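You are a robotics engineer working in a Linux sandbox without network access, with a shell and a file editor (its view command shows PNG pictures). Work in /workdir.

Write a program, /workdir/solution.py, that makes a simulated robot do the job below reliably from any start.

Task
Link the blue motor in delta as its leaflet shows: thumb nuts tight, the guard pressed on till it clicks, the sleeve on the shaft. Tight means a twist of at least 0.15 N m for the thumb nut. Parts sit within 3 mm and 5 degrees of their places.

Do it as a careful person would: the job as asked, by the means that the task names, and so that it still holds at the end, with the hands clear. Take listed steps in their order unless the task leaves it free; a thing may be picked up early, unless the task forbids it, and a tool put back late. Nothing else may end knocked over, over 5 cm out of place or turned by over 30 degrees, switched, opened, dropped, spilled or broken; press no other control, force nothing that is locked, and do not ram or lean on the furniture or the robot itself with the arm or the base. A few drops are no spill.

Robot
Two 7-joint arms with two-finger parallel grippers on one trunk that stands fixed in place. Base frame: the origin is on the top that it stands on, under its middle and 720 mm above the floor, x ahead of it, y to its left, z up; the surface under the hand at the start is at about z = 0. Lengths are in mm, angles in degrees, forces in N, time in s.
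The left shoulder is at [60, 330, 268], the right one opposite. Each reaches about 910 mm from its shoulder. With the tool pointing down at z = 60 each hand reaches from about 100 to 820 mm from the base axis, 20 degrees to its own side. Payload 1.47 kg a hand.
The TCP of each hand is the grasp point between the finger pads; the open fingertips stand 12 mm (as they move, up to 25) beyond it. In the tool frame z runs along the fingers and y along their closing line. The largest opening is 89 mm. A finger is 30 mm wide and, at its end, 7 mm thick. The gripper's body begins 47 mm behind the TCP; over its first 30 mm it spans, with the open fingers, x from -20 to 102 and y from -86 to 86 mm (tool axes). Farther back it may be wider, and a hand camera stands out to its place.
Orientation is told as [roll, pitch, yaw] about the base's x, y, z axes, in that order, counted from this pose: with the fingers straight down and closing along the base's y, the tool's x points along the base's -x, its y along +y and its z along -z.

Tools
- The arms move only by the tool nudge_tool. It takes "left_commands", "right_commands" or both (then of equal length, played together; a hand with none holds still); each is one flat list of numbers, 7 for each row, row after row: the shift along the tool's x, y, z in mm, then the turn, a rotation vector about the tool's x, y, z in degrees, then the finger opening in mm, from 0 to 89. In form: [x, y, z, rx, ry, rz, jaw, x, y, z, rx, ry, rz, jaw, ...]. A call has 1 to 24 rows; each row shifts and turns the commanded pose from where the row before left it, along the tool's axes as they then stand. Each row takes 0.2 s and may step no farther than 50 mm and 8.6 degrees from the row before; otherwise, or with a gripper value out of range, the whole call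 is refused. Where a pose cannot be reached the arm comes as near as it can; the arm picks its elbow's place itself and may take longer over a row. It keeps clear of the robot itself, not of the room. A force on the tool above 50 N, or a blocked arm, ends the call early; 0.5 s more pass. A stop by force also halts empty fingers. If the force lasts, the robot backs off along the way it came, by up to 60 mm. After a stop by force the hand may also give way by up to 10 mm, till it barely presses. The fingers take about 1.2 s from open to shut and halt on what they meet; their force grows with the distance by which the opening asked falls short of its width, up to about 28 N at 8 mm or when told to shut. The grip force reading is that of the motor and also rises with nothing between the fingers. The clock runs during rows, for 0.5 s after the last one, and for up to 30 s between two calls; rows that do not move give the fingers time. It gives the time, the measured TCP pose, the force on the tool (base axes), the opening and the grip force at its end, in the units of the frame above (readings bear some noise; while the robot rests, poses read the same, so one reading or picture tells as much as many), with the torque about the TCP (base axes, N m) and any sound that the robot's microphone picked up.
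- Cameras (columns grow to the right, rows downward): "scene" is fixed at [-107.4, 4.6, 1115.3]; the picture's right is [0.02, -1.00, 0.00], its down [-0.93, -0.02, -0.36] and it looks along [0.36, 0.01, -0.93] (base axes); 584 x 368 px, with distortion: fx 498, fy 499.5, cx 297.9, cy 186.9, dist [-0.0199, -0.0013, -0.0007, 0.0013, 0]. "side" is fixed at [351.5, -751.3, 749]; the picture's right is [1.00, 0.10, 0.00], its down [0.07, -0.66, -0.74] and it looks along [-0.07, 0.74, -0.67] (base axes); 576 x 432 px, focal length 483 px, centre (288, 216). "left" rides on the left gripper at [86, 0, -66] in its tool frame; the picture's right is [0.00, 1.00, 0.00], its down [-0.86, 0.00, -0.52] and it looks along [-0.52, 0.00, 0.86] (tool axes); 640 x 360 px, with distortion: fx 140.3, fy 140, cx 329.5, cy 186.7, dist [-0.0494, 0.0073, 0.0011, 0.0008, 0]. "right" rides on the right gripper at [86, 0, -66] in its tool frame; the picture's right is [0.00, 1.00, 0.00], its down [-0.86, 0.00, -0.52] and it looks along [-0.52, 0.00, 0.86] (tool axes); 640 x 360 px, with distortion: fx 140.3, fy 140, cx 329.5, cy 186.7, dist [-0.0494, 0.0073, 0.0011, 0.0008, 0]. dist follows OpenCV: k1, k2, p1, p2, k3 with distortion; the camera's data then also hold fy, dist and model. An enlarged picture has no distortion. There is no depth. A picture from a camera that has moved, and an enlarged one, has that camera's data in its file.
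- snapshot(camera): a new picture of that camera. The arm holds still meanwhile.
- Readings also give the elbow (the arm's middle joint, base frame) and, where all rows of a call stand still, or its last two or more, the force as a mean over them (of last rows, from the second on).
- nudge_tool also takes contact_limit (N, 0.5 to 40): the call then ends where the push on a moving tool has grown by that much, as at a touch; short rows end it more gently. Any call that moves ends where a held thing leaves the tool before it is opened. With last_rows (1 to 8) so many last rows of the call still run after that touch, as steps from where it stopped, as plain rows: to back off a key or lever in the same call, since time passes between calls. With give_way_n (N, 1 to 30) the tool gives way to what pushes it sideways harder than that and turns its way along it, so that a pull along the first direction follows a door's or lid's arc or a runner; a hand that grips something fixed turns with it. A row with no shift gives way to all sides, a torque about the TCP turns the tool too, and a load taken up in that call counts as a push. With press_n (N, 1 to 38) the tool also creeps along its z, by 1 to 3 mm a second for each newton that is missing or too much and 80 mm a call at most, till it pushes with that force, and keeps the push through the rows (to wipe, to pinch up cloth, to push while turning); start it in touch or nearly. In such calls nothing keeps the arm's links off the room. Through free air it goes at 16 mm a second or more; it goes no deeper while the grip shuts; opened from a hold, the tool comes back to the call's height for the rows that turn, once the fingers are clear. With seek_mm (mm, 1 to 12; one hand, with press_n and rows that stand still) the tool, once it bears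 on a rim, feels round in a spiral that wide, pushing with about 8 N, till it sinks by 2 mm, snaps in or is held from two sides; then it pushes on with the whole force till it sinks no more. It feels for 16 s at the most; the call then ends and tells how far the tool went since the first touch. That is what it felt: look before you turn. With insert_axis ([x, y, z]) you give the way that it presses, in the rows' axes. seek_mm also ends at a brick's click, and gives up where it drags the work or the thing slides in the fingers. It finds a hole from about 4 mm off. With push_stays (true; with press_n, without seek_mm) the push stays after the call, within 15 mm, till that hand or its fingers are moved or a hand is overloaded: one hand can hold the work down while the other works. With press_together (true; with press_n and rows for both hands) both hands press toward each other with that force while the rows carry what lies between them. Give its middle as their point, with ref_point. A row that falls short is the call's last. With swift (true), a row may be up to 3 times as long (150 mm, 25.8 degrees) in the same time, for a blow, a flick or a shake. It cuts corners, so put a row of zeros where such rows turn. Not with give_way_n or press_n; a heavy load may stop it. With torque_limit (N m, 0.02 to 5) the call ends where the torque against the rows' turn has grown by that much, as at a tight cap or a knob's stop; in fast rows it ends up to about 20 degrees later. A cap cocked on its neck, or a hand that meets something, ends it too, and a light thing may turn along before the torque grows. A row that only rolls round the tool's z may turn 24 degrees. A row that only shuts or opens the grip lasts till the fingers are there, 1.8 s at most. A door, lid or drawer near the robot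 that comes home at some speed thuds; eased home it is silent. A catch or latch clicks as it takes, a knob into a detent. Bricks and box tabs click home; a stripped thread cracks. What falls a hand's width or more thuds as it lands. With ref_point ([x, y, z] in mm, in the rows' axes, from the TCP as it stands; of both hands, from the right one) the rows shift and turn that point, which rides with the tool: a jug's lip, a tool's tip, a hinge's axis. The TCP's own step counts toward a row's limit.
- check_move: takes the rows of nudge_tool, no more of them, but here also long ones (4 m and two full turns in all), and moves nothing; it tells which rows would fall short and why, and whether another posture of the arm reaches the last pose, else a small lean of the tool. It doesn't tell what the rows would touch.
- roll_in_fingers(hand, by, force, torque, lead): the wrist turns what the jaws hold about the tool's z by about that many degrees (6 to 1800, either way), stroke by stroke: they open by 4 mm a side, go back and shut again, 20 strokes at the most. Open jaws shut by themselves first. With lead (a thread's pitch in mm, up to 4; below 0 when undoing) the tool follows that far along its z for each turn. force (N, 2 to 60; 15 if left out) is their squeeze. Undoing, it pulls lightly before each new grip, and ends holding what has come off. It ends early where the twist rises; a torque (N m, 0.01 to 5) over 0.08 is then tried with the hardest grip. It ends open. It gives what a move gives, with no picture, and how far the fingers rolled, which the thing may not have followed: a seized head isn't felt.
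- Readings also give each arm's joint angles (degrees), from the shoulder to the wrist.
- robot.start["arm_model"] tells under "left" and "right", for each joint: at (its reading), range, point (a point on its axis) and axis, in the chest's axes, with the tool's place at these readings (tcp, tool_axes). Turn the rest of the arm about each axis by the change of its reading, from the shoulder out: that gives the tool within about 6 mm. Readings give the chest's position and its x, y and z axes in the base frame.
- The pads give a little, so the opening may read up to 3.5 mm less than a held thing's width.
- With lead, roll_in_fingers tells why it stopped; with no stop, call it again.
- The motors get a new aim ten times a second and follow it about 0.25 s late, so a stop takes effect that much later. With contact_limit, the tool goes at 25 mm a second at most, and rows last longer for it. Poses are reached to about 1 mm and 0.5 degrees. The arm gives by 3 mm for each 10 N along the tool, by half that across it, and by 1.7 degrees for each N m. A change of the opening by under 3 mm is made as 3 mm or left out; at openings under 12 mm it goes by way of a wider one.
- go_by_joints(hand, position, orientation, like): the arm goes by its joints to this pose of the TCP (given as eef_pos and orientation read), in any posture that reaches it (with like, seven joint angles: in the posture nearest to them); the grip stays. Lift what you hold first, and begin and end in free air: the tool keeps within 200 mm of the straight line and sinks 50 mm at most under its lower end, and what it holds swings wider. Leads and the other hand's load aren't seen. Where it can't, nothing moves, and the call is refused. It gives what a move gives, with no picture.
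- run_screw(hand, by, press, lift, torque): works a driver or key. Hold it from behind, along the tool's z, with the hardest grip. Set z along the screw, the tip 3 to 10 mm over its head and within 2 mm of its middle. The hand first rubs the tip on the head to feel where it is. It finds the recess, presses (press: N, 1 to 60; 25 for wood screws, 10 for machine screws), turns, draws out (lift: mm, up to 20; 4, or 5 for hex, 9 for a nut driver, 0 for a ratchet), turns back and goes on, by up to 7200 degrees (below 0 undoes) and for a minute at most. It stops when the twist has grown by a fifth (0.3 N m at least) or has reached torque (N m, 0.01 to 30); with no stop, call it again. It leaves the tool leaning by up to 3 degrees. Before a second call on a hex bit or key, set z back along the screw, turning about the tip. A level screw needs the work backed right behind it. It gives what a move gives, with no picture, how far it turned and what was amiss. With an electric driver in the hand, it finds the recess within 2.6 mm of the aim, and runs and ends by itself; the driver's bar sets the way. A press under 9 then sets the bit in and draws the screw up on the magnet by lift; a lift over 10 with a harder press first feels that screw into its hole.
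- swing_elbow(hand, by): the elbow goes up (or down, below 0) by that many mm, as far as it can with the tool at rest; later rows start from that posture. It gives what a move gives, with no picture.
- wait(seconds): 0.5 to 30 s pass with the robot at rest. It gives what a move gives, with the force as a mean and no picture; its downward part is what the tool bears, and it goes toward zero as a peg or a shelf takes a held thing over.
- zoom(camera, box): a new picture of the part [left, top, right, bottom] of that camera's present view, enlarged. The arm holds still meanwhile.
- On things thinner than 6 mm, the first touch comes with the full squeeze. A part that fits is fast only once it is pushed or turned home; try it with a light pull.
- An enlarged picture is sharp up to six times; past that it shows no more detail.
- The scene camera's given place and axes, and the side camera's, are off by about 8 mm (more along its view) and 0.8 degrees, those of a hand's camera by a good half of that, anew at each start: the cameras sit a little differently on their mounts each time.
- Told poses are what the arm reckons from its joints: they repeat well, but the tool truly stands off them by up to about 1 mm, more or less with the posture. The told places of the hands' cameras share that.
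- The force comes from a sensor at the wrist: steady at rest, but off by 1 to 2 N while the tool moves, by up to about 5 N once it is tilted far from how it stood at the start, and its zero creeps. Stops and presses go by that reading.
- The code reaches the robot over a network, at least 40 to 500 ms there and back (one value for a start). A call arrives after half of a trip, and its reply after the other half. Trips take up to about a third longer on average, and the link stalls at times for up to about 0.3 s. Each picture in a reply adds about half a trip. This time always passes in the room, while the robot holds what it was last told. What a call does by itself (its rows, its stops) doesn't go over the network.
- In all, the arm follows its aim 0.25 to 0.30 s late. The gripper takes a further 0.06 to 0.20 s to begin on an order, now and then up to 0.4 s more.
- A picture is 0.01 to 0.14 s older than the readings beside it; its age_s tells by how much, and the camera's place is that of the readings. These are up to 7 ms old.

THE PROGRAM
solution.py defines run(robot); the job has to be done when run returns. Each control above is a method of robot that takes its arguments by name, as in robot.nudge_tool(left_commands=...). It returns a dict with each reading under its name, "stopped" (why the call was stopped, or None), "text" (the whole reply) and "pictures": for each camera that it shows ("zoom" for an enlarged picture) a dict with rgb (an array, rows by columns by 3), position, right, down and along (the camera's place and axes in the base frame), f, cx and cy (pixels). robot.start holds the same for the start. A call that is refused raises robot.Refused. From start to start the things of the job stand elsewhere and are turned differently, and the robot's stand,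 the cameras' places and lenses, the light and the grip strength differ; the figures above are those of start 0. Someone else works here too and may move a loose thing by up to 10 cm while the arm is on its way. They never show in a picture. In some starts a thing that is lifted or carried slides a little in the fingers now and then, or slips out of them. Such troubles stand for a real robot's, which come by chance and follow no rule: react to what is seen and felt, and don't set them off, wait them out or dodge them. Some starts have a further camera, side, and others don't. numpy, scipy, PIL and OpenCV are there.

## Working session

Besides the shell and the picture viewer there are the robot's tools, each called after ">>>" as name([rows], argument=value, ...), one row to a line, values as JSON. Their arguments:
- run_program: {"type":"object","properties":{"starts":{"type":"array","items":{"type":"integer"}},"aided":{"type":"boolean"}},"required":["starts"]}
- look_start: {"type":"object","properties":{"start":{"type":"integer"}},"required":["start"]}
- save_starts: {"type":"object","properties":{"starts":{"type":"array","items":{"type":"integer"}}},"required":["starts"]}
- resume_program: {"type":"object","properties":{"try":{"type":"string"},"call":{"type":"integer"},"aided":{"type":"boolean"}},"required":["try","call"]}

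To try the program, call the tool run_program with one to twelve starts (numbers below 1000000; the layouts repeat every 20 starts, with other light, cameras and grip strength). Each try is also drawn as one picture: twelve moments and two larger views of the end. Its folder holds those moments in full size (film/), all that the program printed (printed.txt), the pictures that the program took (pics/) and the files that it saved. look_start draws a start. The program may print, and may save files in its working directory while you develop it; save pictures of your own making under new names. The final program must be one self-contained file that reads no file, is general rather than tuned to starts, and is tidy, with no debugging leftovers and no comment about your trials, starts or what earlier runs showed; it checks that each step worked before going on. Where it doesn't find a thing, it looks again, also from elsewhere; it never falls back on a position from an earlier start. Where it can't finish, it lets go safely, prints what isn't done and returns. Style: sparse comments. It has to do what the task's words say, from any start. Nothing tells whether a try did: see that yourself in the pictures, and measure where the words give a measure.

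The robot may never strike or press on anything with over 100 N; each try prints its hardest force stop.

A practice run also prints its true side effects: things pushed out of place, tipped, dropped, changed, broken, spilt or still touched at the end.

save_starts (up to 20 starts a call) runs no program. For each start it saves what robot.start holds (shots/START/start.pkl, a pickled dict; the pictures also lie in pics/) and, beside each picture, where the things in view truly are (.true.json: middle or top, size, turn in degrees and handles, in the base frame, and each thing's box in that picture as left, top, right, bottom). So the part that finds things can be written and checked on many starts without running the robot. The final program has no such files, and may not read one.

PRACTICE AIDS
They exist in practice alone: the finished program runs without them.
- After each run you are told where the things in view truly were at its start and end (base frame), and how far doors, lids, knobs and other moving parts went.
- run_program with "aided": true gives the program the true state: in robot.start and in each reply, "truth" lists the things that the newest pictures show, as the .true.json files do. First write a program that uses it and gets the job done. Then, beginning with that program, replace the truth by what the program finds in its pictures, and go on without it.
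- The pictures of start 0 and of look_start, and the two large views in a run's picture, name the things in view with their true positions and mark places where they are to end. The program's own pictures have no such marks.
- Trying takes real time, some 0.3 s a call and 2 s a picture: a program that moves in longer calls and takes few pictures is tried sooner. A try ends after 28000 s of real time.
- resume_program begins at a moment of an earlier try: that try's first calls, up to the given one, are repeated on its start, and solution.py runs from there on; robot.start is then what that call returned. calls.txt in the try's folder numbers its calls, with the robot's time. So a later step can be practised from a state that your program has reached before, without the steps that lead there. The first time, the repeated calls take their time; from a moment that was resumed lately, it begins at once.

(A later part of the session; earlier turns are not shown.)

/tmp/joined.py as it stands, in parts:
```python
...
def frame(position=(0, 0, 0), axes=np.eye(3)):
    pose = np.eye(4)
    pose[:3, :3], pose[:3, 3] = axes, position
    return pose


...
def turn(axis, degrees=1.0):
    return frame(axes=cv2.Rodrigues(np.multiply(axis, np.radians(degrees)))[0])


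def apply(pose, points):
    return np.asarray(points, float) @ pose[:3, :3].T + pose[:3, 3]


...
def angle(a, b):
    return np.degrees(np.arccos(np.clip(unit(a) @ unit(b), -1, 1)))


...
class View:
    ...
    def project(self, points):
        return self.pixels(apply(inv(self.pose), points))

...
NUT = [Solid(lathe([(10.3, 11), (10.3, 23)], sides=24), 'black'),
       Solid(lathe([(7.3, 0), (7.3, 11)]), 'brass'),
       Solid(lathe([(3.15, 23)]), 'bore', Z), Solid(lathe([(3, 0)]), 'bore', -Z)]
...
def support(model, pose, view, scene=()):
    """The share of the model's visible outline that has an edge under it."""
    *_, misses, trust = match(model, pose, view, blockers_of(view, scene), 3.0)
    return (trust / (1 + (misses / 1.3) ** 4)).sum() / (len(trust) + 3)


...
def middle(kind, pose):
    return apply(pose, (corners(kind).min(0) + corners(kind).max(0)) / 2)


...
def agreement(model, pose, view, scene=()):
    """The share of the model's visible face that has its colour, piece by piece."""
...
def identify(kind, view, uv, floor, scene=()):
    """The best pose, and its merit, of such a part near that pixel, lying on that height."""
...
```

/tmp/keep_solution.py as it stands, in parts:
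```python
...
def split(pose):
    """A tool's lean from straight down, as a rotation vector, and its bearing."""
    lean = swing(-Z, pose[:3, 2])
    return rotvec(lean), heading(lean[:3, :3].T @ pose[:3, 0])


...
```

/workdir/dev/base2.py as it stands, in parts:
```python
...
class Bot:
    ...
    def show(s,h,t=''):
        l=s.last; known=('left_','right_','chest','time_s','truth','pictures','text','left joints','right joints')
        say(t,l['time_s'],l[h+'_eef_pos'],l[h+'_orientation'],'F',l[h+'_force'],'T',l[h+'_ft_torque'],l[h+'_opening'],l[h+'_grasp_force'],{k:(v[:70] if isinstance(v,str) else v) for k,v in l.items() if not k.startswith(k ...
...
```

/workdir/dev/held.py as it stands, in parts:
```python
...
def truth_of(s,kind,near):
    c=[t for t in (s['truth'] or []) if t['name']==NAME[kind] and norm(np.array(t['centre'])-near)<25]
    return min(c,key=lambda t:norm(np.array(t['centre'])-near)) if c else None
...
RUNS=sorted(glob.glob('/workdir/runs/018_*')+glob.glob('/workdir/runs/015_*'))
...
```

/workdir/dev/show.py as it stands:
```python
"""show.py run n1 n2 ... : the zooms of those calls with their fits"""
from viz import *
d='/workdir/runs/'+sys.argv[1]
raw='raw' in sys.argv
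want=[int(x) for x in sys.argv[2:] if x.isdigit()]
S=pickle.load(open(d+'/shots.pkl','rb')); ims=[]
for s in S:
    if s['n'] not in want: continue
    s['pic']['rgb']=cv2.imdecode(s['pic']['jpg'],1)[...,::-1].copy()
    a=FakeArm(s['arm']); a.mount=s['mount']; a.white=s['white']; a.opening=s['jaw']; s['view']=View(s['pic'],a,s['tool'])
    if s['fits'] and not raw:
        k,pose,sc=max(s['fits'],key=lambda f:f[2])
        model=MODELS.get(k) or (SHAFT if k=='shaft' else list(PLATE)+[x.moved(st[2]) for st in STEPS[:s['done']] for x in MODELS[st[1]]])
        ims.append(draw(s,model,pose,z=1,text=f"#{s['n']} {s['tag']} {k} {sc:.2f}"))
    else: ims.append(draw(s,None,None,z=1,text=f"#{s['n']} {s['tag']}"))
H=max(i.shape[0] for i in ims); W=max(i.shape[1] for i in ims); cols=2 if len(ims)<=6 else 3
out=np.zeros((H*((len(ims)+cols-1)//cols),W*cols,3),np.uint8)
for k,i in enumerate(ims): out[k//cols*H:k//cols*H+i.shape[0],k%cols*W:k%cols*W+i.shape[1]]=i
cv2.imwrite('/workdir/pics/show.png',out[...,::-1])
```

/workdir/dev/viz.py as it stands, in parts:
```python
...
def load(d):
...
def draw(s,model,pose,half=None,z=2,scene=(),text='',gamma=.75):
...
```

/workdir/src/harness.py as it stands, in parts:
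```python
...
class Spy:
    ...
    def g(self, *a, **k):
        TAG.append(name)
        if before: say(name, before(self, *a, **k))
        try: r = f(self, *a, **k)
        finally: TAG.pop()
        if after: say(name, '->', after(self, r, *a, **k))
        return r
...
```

```bash
cd /workdir/dev; cat > merits.py <<'E'
from held import *
good=[];bad=[]
for d in RUNS:
    run=d.split('/')[-1]; S=pickle.load(open(d+'/shots.pkl','rb'))
    for s in S:
        if s['tag'] not in('notice','recheck') or not s['fits']: continue
        k,p,sc=max(s['fits'][-1:] if s['tag']=='recheck' else s['fits'],key=lambda f:f[2]); c=middle(k,p); t=truth_of(s,k,c)
        loc=apply(inv(s['motor']),c)
        err=norm(np.array(t['centre'])-c) if t else 99
        (good if err<12 else bad).append((run[4:]if run[2]=='8' else run,s['n'],s['tag'],k,round(float(sc),2),loc[:2].round().tolist(),round(float(err),1)))
print(len(good),len(bad)); print(np.percentile([g[4] for g in good],[0,2,5,10,50]))
print('low/inaccurate good',[g for g in good if g[4]<.7 or g[-1]>4.5])
print('bad',[b[:-1] for b in bad if b[4]>.45 and not(abs(b[5][0])<72 and -105<b[5][1]<122)])
E
python3 merits.py | sed "s/'//g; s/\.0\b//g"
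```

```text
365 1274
[0.22 0.74 0.77 0.81 0.91]
low/inaccurate good [(015_start1, 66, notice, sleeve, 0.63, [-61, -272], 1.7), (015_start19, 27, notice, link, 0.63, [-66, 223], 3), (015_start19, 64, notice, sleeve, 0.63, [-55, -271], 3.2), (start10, 26, notice, nut, 0.93, [100, 27], 6.1), (start10, 29, notice, link, 0.85, [-110, 97], 4.8), (start13, 64, notice, nut, 0.93, [108, -68], 11), (start2, 33, notice, link, 0.89, [-114, -7], 7.2), (start2, 144, notice, link, 0.22, [-47, 205], 9.4), (start4, 29, notice, link, 0.9, [-69, 277], 5.4), (start4, 428, notice, nut, 0.88, [140, -189], 11.7), (start4, 565, notice, nut, 0.89, [139, -189], 11.7), (start5, 406, notice, sleeve, 0.69, [-57, -274], 1), (start7, 33, notice, link, 0.82, [-136, 29], 4.7)]
bad [(015_start1, 820, notice, nut, 0.47, [186, 126]), (015_start1, 836, notice, nut, 0.54, [145, -255]), (015_start1, 845, notice, nut, 0.69, [150, 48]), (015_start1, 935, notice, nut, 0.5, [-295, 645]), (015_start1, 1009, notice, nut, 0.54, [-124, 651]), (015_start1, 1011, notice, nut, 0.52, [-40, 660]), (015_start1, 1017, notice, nut, 0.46, [190, -285]), (015_start1, 1068, notice, nut, 0.47, [378, 149]), (015_start19, 57, notice, nut, 0.92, [139, -17]), (start10, 326, recheck, nut, 0.51, [-39, -394]), (start10, 330, recheck, nut, 0.59, [-39, -393]), (start10, 386, notice, nut, 0.55, [-25, -243]), (start11, 61, notice, nut, 0.91, [-102, -29]), (start13, 107, notice, guard, 0.49, [181, -128]), (start14, 430, notice, nut, 0.5, [-267, 658]), (start14, 432, notice, nut, 0.58, [-224, 675]), (start14, 434, notice, nut, 0.49, [-88, 661]), (start14, 445, notice, sleeve, 0.48, [-208, 663]), (start14, 530, notice, nut, 0.52, [-160, 708]), (start14, 531, notice, nut, 0.46, [-165, 687]), (start14, 532, notice, nut, 0.55, [12, 582]), (start2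, 67, notice, nut, 0.93, [113, -15]), (start2, 151, notice, nut, 0.46, [-40, 203]), (start4, 26, notice, nut, 0.89, [-117, 21]), (start4, 30, notice, link, 0.82, [-143, 82]), (start4, 423, notice, sleeve, 0.78, [-73, -268]), (start5, 92, notice, nut, 0.5, [134, 23]), (start6, 33, notice, link, 0.85, [-133, 104]), (start7, 316, notice, nut, 0.54, [174, 220])]
```

```bash
cd /workdir; show(){ grep -v 'examine -> .* guard' runs/018_start$1/log.txt | grep -B$2 -A$3 'pick -> WARN' | sed -e 's/ Tz [-0-9.]*//' -e 's/ q [-0-9 ]* ez [0-9]*//' -e "s/{'contact_limit': 6}//" -e 's/: the force on the tool.*//' | cut -c1-150; }; for k in 2 9 10 11; do echo "== $k"; show $k 7 0; done
```

```text
== 2
  #85 t=102.9 l n=1 [297.3, 234.7, 96.7] [0.1, 0.1, -179.5] F [-0.3, 0.4, -0.3] o 25.1  
pick left link hold 0 [296.4 235.1  36.5] z[-0.  0. -1.] x0.5
  #86 t=105.5 l n=5 [296.4, 235.1, 51.0] [0.1, 0.1, -179.6] F [-0.4, 0.7, -0.9] o 25.1  
  #87 t=107.2 l n=5 [296.6, 235.1, 36.9] [0.1, 0.0, -179.6] F [-0.3, 0.8, -0.3] o 25.1  
  #88 t=108.7 l n=1 [296.5, 235.1, 36.9] [0.1, 0.0, -179.6] F [-0.4, 0.6, -0.5] o 0.0  
  #89 t=109.9 l n=1 [296.5, 235.1, 36.9] [0.1, 0.0, -179.6] F [-0.3, 0.6, -0.4] o 24.8  
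  #90 t=111.4 l n=3 [296.5, 235.1, 96.6] [-0.2, 0.1, -179.6] F [-0.6, 0.7, -0.2] o 24.8  
pick -> WARN
== 9
  #442 t=831.4 r n=1 [247.0, -404.0, 103.3] [0.0, -12.3, 157.9] F [0.0, 1.3, 0.5] o 30.0  
pick right nut hold 6 [ 240.9 -401.3   44. ] z[-0.19  0.08 -0.98] x-22.0
  #443 t=834.4 r n=5 [242.2, -402.6, 58.0] [0.0, -12.3, 157.8] F [0.0, 1.2, 1.1] o 30.0  
  #444 t=837.2 r n=5 [240.0, -402.1, 44.1] [0.0, -12.2, 157.8] F [-0.4, 1.0, 0.8] o 30.0  
  #445 t=839.0 r n=1 [240.0, -402.1, 44.1] [0.0, -12.2, 157.8] F [-0.3, 0.9, 0.6] o 0.0  
  #446 t=840.9 r n=1 [240.0, -402.1, 44.1] [0.0, -12.2, 157.8] F [-0.3, 1.0, 0.6] o 30.0  
  #447 t=842.5 r n=3 [245.7, -403.1, 103.0] [0.0, -12.0, 157.8] F [0.0, 1.1, 0.5] o 30.0  
pick -> WARN
== 10
  #155 t=222.6 l n=1 [136.9, 112.0, 97.6] [0.1, -12.2, -14.1] F [0.5, -0.1, -0.2] o 25.9  {'head pan, tilt': [-2.7, 64.3]}
pick left link hold 1 [142.9 110.6  38.2] z[ 0.2  -0.05 -0.98] x166.2
  #156 t=225.1 l n=5 [141.3, 111.7, 51.9] [0.2, -12.2, -14.1] F [0.3, -0.1, -0.3] o 25.9  {'head pan, tilt': [-2.7, 64.3]}
  #157 t=226.8 l n=5 [142.9, 111.3, 38.0] [0.0, -11.7, -13.5] F [0.4, -0.2, -0.2] o 25.9  {'head pan, tilt': [-2.7, 64.3]}
  #158 t=228.1 l n=1 [142.9, 111.4, 37.9] [0.0, -11.7, -13.6] F [0.3, -0.3, -0.3] o 0.0  {'head pan, tilt': [-2.7, 64.3]}
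  #159 t=229.6 l n=1 [142.9, 111.4, 37.9] [0.0, -11.7, -13.6] F [0.3, -0.1, -0.3] o 25.9  {'head pan, tilt': [-2.7, 64.3]}
  #160 t=231.1 l n=4 [136.6, 112.4, 97.8] [-0.1, -12.3, -13.7] F [0.4, 0.0, -0.2] o 25.9  {'head pan, tilt': [-2.7, 64.3]}
pick -> WARN
--
  #318 t=438.2 r n=1 [227.2, -392.0, 94.6] [-0.3, -11.9, 92.5] F [0.0, -0.3, 0.3] o 29.5  {'head pan, tilt': [-2.7, 64.3]}
pick right nut hold 0 [ 226.3 -385.4   34.8] z[-0.01  0.21 -0.98] x-87.5
  #319 t=440.7 r n=5 [226.3, -386.8, 48.4] [-0.1, -12.0, 92.6] F [0.0, -0.1, 0.3] o 29.5  {'head pan, tilt': [-2.7, 64.3]}
  #320 t=442.4 r n=5 [226.4, -386.8, 48.5] [-0.1, -12.0, 92.6] F [0.0, -0.1, 0.3] o 29.5  {'head pan, tilt': [-2.7, 64.3]}
  #321 t=443.9 r n=1 [226.9, -386.7, 48.9] [-0.1, -12.0, 92.6] F [0.1, -1.4, 2.3] o 0.0  {'head pan, tilt': [-2.7, 64.3]}
  #322 t=445.2 r n=1 [226.6, -386.5, 48.1] [-0.1, -12.0, 92.6] F [0.1, -0.3, 0.2] o 30.1  {'head pan, tilt': [-2.7, 64.3]}
  #323 t=446.5 r n=3 [226.1, -391.2, 94.2] [-0.2, -11.9, 92.6] F [-0.1, -0.2, -0.1] o 30.1  {'head pan, tilt': [-2.7, 64.3]}
pick -> WARN
--
  #329 t=458.5 r n=1 [225.6, -413.3, 85.8] [0.0, 45.0, -77.4] F [-0.3, -0.3, -0.1] o 32.8  {'head pan, tilt': [-2.7, 64.3]}
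examine -> #330 nut [ 219.1 -382.2   11. ] tilt 90 x-176 merit 0.59
recheck -> True
  #332 t=461.6 r n=1 [227.7, -411.5, 85.5] [-0.1, 45.0, -74.3] F [0.1, -0.4, -0.1] o 32.8  {'head pan, tilt': [-2.7, 64.3]}
pick right nut hold 12 [ 221.2 -389.7   30.1] z[-0.19  0.68 -0.71] x105.5
  #333 t=464.5 r n=5 [222.7, -395.1, 44.7] [-0.1, 45.0, -74.3] F [-0.1, -0.4, 0.3] o 32.8  {'stopped': 'stopped in row 5 (right hand)
  #334 t=465.8 r n=3 [227.3, -412.9, 85.5] [0.0, 44.9, -74.8] F [-0.1, 0.0, 0.0] o 32.8  {'head pan, tilt': [-2.7, 64.3]}
pick -> WARN
== 11
  #316 t=509.0 r n=1 [262.9, -338.7, 99.9] [0.3, 0.1, 130.3] F [0.0, -0.5, 0.1] o 29.6  
pick right nut hold 0 [ 262.2 -338.3   39.4] z[ 0.  0. -1.] x-50.0
  #317 t=511.8 r n=5 [262.5, -338.3, 54.5] [-0.1, -0.1, 130.3] F [-0.4, -0.2, 0.2] o 29.6  
  #318 t=513.8 r n=5 [262.6, -338.3, 52.3] [-0.2, 0.0, 130.3] F [-0.2, -0.2, 0.6] o 29.6  
  #319 t=515.7 r n=1 [263.2, -338.0, 53.0] [-0.3, 0.0, 129.7] F [2.6, -0.6, 2.6] o 0.0  
  #320 t=517.3 r n=1 [261.9, -338.3, 52.2] [-0.3, 0.0, 129.8] F [-0.2, -0.2, 0.1] o 30.0  
  #321 t=518.9 r n=3 [261.8, -338.2, 98.8] [0.1, 0.3, 129.8] F [0.0, -0.3, -0.2] o 30.0  
pick -> WARN
```

```bash
cd /workdir; grep -E '^  #(31[5-9]|32[0-3]) ' runs/018_start10/log.txt | cut -c1-200;  grep -E '^  #(31[2-9]|32[0-1]) ' runs/018_start11/log.txt | cut -c1-200; grep -n -E '^ *(31[7-9]|32[01])\b' runs/018_start11/calls.txt | cut -c1-400;  head -c 600 runs/018_start11/calls.txt; cd dev; python3 show.py 018_start10 316 326 330 raw;  cp ../pics/show.png ../pics/a.png; python3 show.py 018_start11 314 323 raw;  python3 -c "
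import cv2,numpy as np
cv2.imwrite('/workdir/pics/show.png',np.vstack([cv2.imread('/workdir/pics/a.png'),cv2.imread('/workdir/pics/show.png')]))"
```

```text
  #315 t=434.4 r n=18 [228.9, -391.4, 96.0] [-0.1, -12.1, 98.9] F [0.1, 0.0, -0.2] Tz 0.01 o 29.5 q -21 -48 -13 177 0 58 52 ez 501  {'head pan, tilt': [-2.7, 64.3]}
  #318 t=438.2 r n=1 [227.2, -392.0, 94.6] [-0.3, -11.9, 92.5] F [0.0, -0.3, 0.3] Tz 0.02 o 29.5 q -23 -50 -12 178 1 58 57 ez 494  {'head pan, tilt': [-2.7, 64.3]}
  #319 t=440.7 r n=5 [226.3, -386.8, 48.4] [-0.1, -12.0, 92.6] F [0.0, -0.1, 0.3] Tz 0.02 o 29.5 q -38 -38 15 181 28 46 39 ez 529 {'contact_limit': 6} {'head pan, tilt': [-2.7, 64.3]}
  #320 t=442.4 r n=5 [226.4, -386.8, 48.5] [-0.1, -12.0, 92.6] F [0.0, -0.1, 0.3] Tz 0.02 o 29.5 q -38 -38 15 181 28 46 39 ez 529 {'contact_limit': 6} {'head pan, tilt': [-2.7, 64.3]}
  #321 t=443.9 r n=1 [226.9, -386.7, 48.9] [-0.1, -12.0, 92.6] F [0.1, -1.4, 2.3] Tz 0.02 o 0.0 q -38 -38 15 181 28 46 39 ez 529  {'head pan, tilt': [-2.7, 64.3]}
  #322 t=445.2 r n=1 [226.6, -386.5, 48.1] [-0.1, -12.0, 92.6] F [0.1, -0.3, 0.2] Tz 0.02 o 30.1 q -38 -38 15 181 28 46 39 ez 529  {'head pan, tilt': [-2.7, 64.3]}
  #323 t=446.5 r n=3 [226.1, -391.2, 94.2] [-0.2, -11.9, 92.6] F [-0.1, -0.2, -0.1] Tz 0.01 o 30.1 q -41 -50 13 178 22 61 41 ez 494  {'head pan, tilt': [-2.7, 64.3]}
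  #313 t=505.1 r n=24 [261.1, -339.3, 99.8] [0.4, 0.0, 130.1] F [-0.2, -0.1, 0.3] Tz 0.01 o 29.6 q -3 -50 1 178 1 52 47 ez 496  
  #316 t=509.0 r n=1 [262.9, -338.7, 99.9] [0.3, 0.1, 130.3] F [0.0, -0.5, 0.1] Tz -0.01 o 29.6 q -3 -50 1 178 1 52 47 ez 497  
  #317 t=511.8 r n=5 [262.5, -338.3, 54.5] [-0.1, -0.1, 130.3] F [-0.4, -0.2, 0.2] Tz 0.0 o 29.6 q -16 -39 22 181 23 38 34 ez 526 {'contact_limit': 6} 
  #318 t=513.8 r n=5 [262.6, -338.3, 52.3] [-0.2, 0.0, 130.3] F [-0.2, -0.2, 0.6] Tz 0.0 o 29.6 q -16 -39 24 181 24 38 32 ez 527 {'contact_limit': 6} 
  #319 t=515.7 r n=1 [263.2, -338.0, 53.0] [-0.3, 0.0, 129.7] F [2.6, -0.6, 2.6] Tz -0.02 o 0.0 q -16 -39 24 181 25 38 33 ez 527  
  #320 t=517.3 r n=1 [261.9, -338.3, 52.2] [-0.3, 0.0, 129.8] F [-0.2, -0.2, 0.1] Tz -0.01 o 30.0 q -16 -39 24 181 25 38 33 ez 526  
  #321 t=518.9 r n=3 [261.8, -338.2, 98.8] [0.1, 0.3, 129.8] F [0.0, -0.3, -0.2] Tz 0.01 o 30.0 q -18 -52 21 178 20 54 34 ez 486  
317:317 511.8 s nudge_tool
318:318 513.8 s nudge_tool
319:319 515.7 s nudge_tool
320:320 517.3 s nudge_tool
321:321 518.9 s nudge_tool
1 1.2 s nudge_tool
2 2.8 s nudge_tool
3 3.3 s check_move
4 9.0 s nudge_tool
5 10.2 s nudge_tool
6 11.7 s swing_elbow
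7 13.2 s swing_elbow
8 13.6 s check_move
9 15.9 s nudge_tool
10 16.3 s zoom
11 17.0 s check_move
12 19.6 s nudge_tool
13 20.0 s zoom
14 20.7 s check_move
15 23.3 s nudge_tool
16 23.7 s zoom
17 24.3 s check_move
18 26.9 s nudge_tool
19 27.3 s zoom
20 27.9 s check_move
21 30.5 s nudge_tool
22 30.9 s zoom
23 32.4 s check_move
24 34.6 s nudge_tool
25 35.0 s zoom
26 35.9 s zoom
27 37.1 s zoom
28 39.0 s zoom
29 40.8 s zoom
30 42.1 s zoom
31 43.5 s zoom
32 44.8 s zoom
33 46.9 s zoom
34
```

View /workdir/pics/show.png

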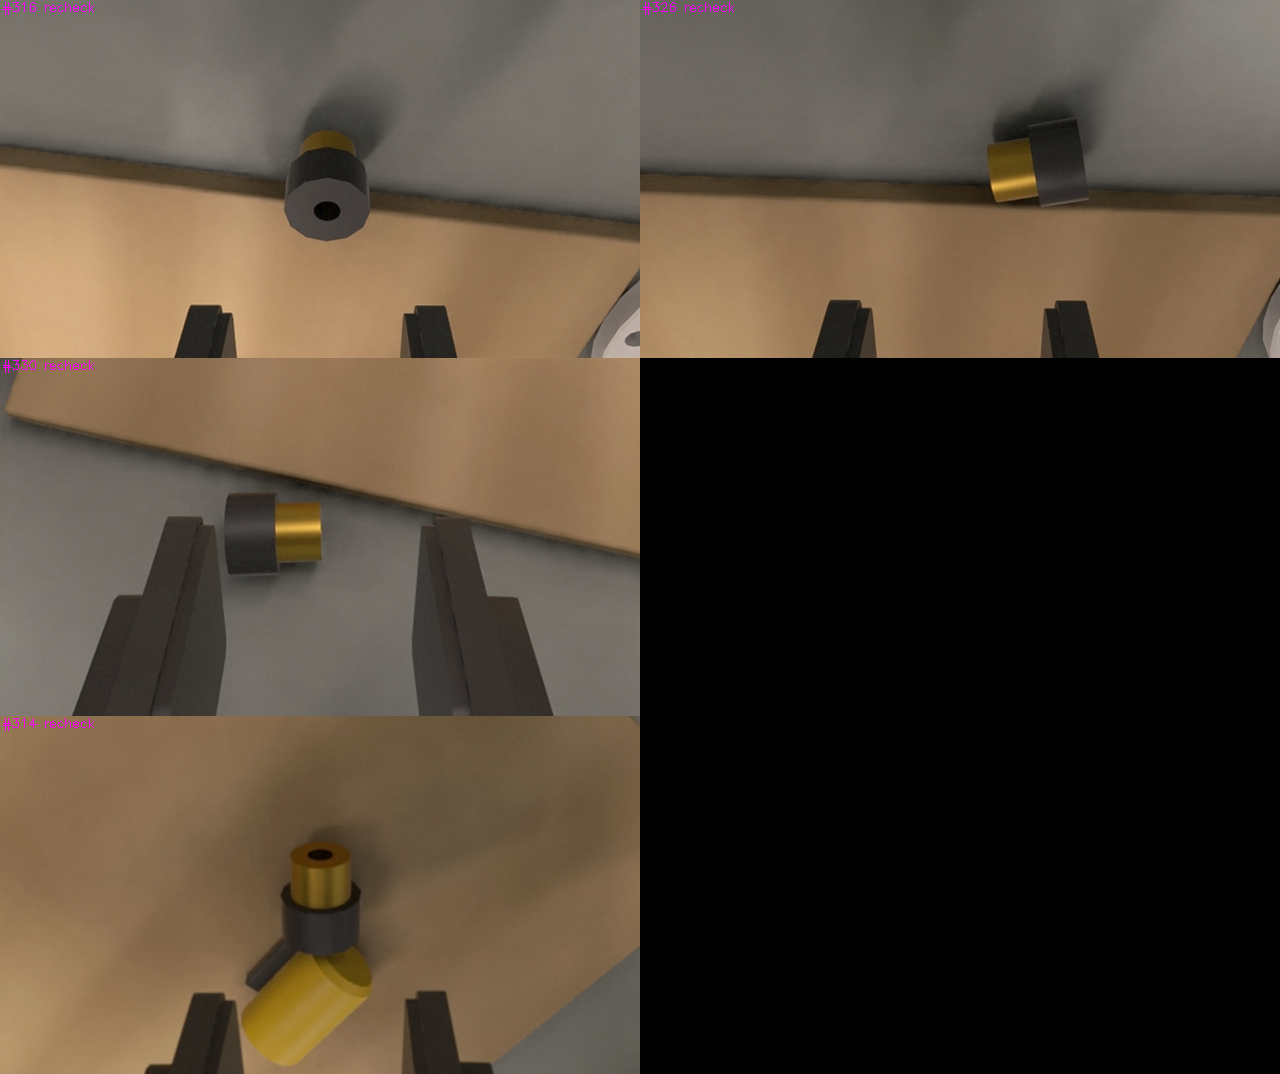

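```bash
cd /workdir/dev; python3 - <<'E'
from held import *
m=pickle.load(open('/workdir/shots/13/start.pkl','rb'))['arm_model']['right']
for q4 in (181,175,170,160):
    R=frame(m['point'][3])@turn(np.array(m['axis'][3]),q4-m['at'][3])@frame(-np.array(m['point'][3]))
    print(q4,norm(apply(R,m['point'][5])-m['point'][0]))
S,_=load('/workdir/runs/018_start10'); ims=[]
for s in S:
    if s['n'] in(326,330):
        print([(k,middle(k,p).round(1),round(angle(p[:3,2],Z)),round(float(sc),2)) for k,p,sc in s['fits']],truth_of(s,'nut',s['point']))
        v=s['view']
        for fl in (0,9.4):
            p,w=identify('nut',v,v.project(s['point']),fl); print(middle('nut',p),angle(p[:3,2],Z),w,support(NUT,p,v),agreement(NUT,p,v))
        ims.append(draw(s,NUT,s['fits'][-1][1],z=1))
cv2.imwrite('/workdir/pics/show.png',np.hstack(ims)[...,::-1])
E
```

```text
181 134.0028492958656
175 164.8406397638411
170 190.79673893287963
160 242.47140311317435
[('nut', array([ 230.2, -388.6,    7.3]), 23, 0.28), ('nut', array([ 219. , -383.2,   11. ]), 90, 0.51)] {'name': 'thumb nut', 'centre': [207.0, -385.0, 10.0], 'size': [21.0, 21.0, 23.0], 'yaw': -75.0, 'tilt': 90, 'foot_top_z': [-4.0, 23.0]}
[ 218.85 -381.79    9.19] 89.99999990317933 0.4906399330615273 0.5046093442875673 0.9604519774011299
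[ 222.13 -396.19   19.49] 89.99999989923033 0.34051625332697977 0.37300591638481634 0.8755681818181817
[('nut', array([ 219. , -381.9,    8.7]), 90, 0.59), ('nut', array([ 219.1, -382.2,   11. ]), 90, 0.59)] {'name': 'thumb nut', 'centre': [207.0, -385.0, 10.0], 'size': [21.0, 21.0, 23.0], 'yaw': -75.0, 'tilt': 90, 'foot_top_z': [-4.0, 23.0]}
[ 219.08 -382.09    9.88] 89.99999993784334 0.5845409923892685 0.5845409923892685 1.0
[ 219.53 -382.98   17.67] 90.00000003880582 0.42879412773149617 0.42879412773149617 1.0
```

View /workdir/pics/show.png

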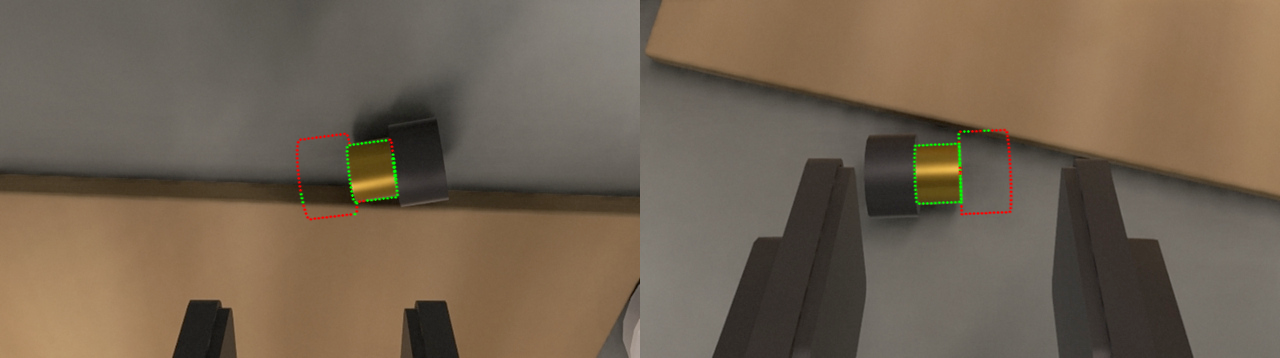

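```bash
cd /workdir; wc -l src/*.py; cat src/a_geom.py src/b_view.py
```

```text
   81 src/a_geom.py
   74 src/b_view.py
  383 src/c_fit.py
  157 src/d_arm.py
  280 src/e_room.py
  270 src/f_bench.py
  345 src/g_job.py
   89 src/harness.py
   27 src/t_collect.py
    1 src/t_full.py
   33 src/t_geo.py
    6 src/t_quick.py
   24 src/t_reach.py
 1770 total
"""Links the motor in delta: three links, six thumb nuts, the guard and the shaft sleeve.

Poses are 4x4 matrices in mm. The motor's frame has its origin in the middle of the
terminal plate's top, z up and the shaft toward -y.
"""
import collections
import functools
import heapq
import itertools

import cv2
import numpy as np
from numpy.linalg import inv, norm
from scipy import ndimage
from scipy.optimize import least_squares
from scipy.spatial import ConvexHull
from scipy.spatial.transform import Rotation

X, Y, Z = np.eye(3)


# ---------------------------------------------------------------- poses

def frame(position=(0, 0, 0), axes=np.eye(3)):
    pose = np.eye(4)
    pose[:3, :3], pose[:3, 3] = axes, position
    return pose


def shift(x=0.0, y=0.0, z=0.0):
    return frame((x, y, z))


def turn(axis, degrees=1.0):
    return frame(axes=cv2.Rodrigues(np.multiply(axis, np.radians(degrees)))[0])


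def apply(pose, points):
    return np.asarray(points, float) @ pose[:3, :3].T + pose[:3, 3]


def rotvec(pose):
    return Rotation.from_matrix(pose[:3, :3]).as_rotvec(degrees=True)


def unit(vector):
    return vector / norm(vector)


def angle(a, b):
    return np.degrees(np.arccos(np.clip(unit(a) @ unit(b), -1, 1)))


def heading(vector):
    return np.degrees(np.arctan2(vector[1], vector[0]))


def wrap(degrees):
    return (degrees + 180) % 360 - 180


def swing(a, b):
    """The shortest turn that takes direction a to direction b."""
    axis = np.cross(a, b)
    return turn(axis / norm(axis) if norm(axis) > 1e-9 else X, angle(a, b))


def pointing_down(position, toward):
    """A tool pose with the fingers down and the camera's side toward that heading."""
    return frame(position) @ turn(Z, toward) @ turn(X, 180)


def bearing(tool):
    """Where the camera's side of a tool would face with its lean taken out."""
    return heading((tool[0, 0] - tool[1, 1], tool[1, 0] + tool[0, 1]))


def gap(a, b):
    return norm(a[:3, 3] - b[:3, 3])


# ---------------------------------------------------------------- pictures

class View:
    """A picture with its camera; that of a hand follows the arm's present calibration."""

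    def __init__(self, picture, arm=None, tool=None):
        self.arm, self.tool = arm, tool
        self.jaw = arm.opening if arm else None
        self.rgb = cv2.GaussianBlur(np.asarray(picture['rgb'], np.float32), (0, 0), 0.8)
        self.focal = np.array([picture['f'], picture.get('fy', picture['f'])], float)
        self.centre = np.array([picture['cx'], picture['cy']], float)
        self.dist = picture.get('dist')
        self.told = frame(picture['position'],
                          np.c_[picture['right'], picture['down'], picture['along']])

    @property
    def pose(self):
        return self.tool @ self.arm.mount if self.arm else self.told

    @property
    def white(self):
        return self.arm.white if self.arm else np.ones(3, np.float32)

    def pixels(self, local):
        xy = local[..., :2] / np.maximum(local[..., 2:], 1e-3)
        if self.dist is not None:
            r2 = np.minimum((xy ** 2).sum(-1, keepdims=True), 9)
            xy = xy * (1 + self.dist[0] * r2 + self.dist[1] * r2 ** 2)
        return xy * self.focal + self.centre

    def project(self, points):
        return self.pixels(apply(inv(self.pose), points))

    def ray(self, uv):
        way = self.pose[:3, :3] @ [*((np.asarray(uv) - self.centre) / self.focal), 1]
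        return way / norm(way)

    def at_height(self, uv, z):
        eye, way = self.pose[:3, 3], self.ray(uv)
        return eye + way * (z - eye[2]) / min(way[2], -1e-3)

    def scale(self, point):
        """Pixels per mm at that point."""
        return self.focal[0] / max(apply(inv(self.pose), point)[2], 1)

    def shows(self, uv, margin=0):
        height, width = self.rgb.shape[:2]
        return np.all((uv >= margin) & (uv <= np.array([width, height]) - 1 - margin), axis=-1)

    def sample(self, uv):
        colours = cv2.remap(self.rgb, uv.astype(np.float32), None, cv2.INTER_LINEAR,
                            borderMode=cv2.BORDER_REPLICATE)
        return colours / self.white


def find_plate(views):
    """The place where a light patch is flanked by the motor's blue, summed over views."""
    grid = np.stack(np.meshgrid(np.arange(100, 600, 2.5), np.arange(-450, 450, 2.5),
                                [PLATE_Z], indexing='ij'), -1)[:, :, 0]
    total = np.zeros(grid.shape[:2])
    for view in views:
        uv = view.project(grid)
        rgb = view.sample(uv) * view.shows(uv)[..., None]
        blue = (rgb[..., 2] > 1.35 * rgb[..., 0] + 4).astype(float)
        light = ((rgb.min(-1) > 70) & (rgb[..., 0] > 0.9 * rgb[..., 2])
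                 & (rgb[..., 2] > 0.58 * rgb[..., 0])).astype(float)
        ends = ndimage.uniform_filter(blue, (24, 12))
        flanks = np.sqrt(np.abs(np.roll(ends, 32, 1) * np.roll(ends, -30, 1)))
        total += ndimage.uniform_filter(light, (32, 44)) ** 3 * flanks
    total = ndimage.gaussian_filter(total, 2)
    best = np.unravel_index(total.argmax(), total.shape)
    return grid[best] if total[best] > 0.15 else None
```

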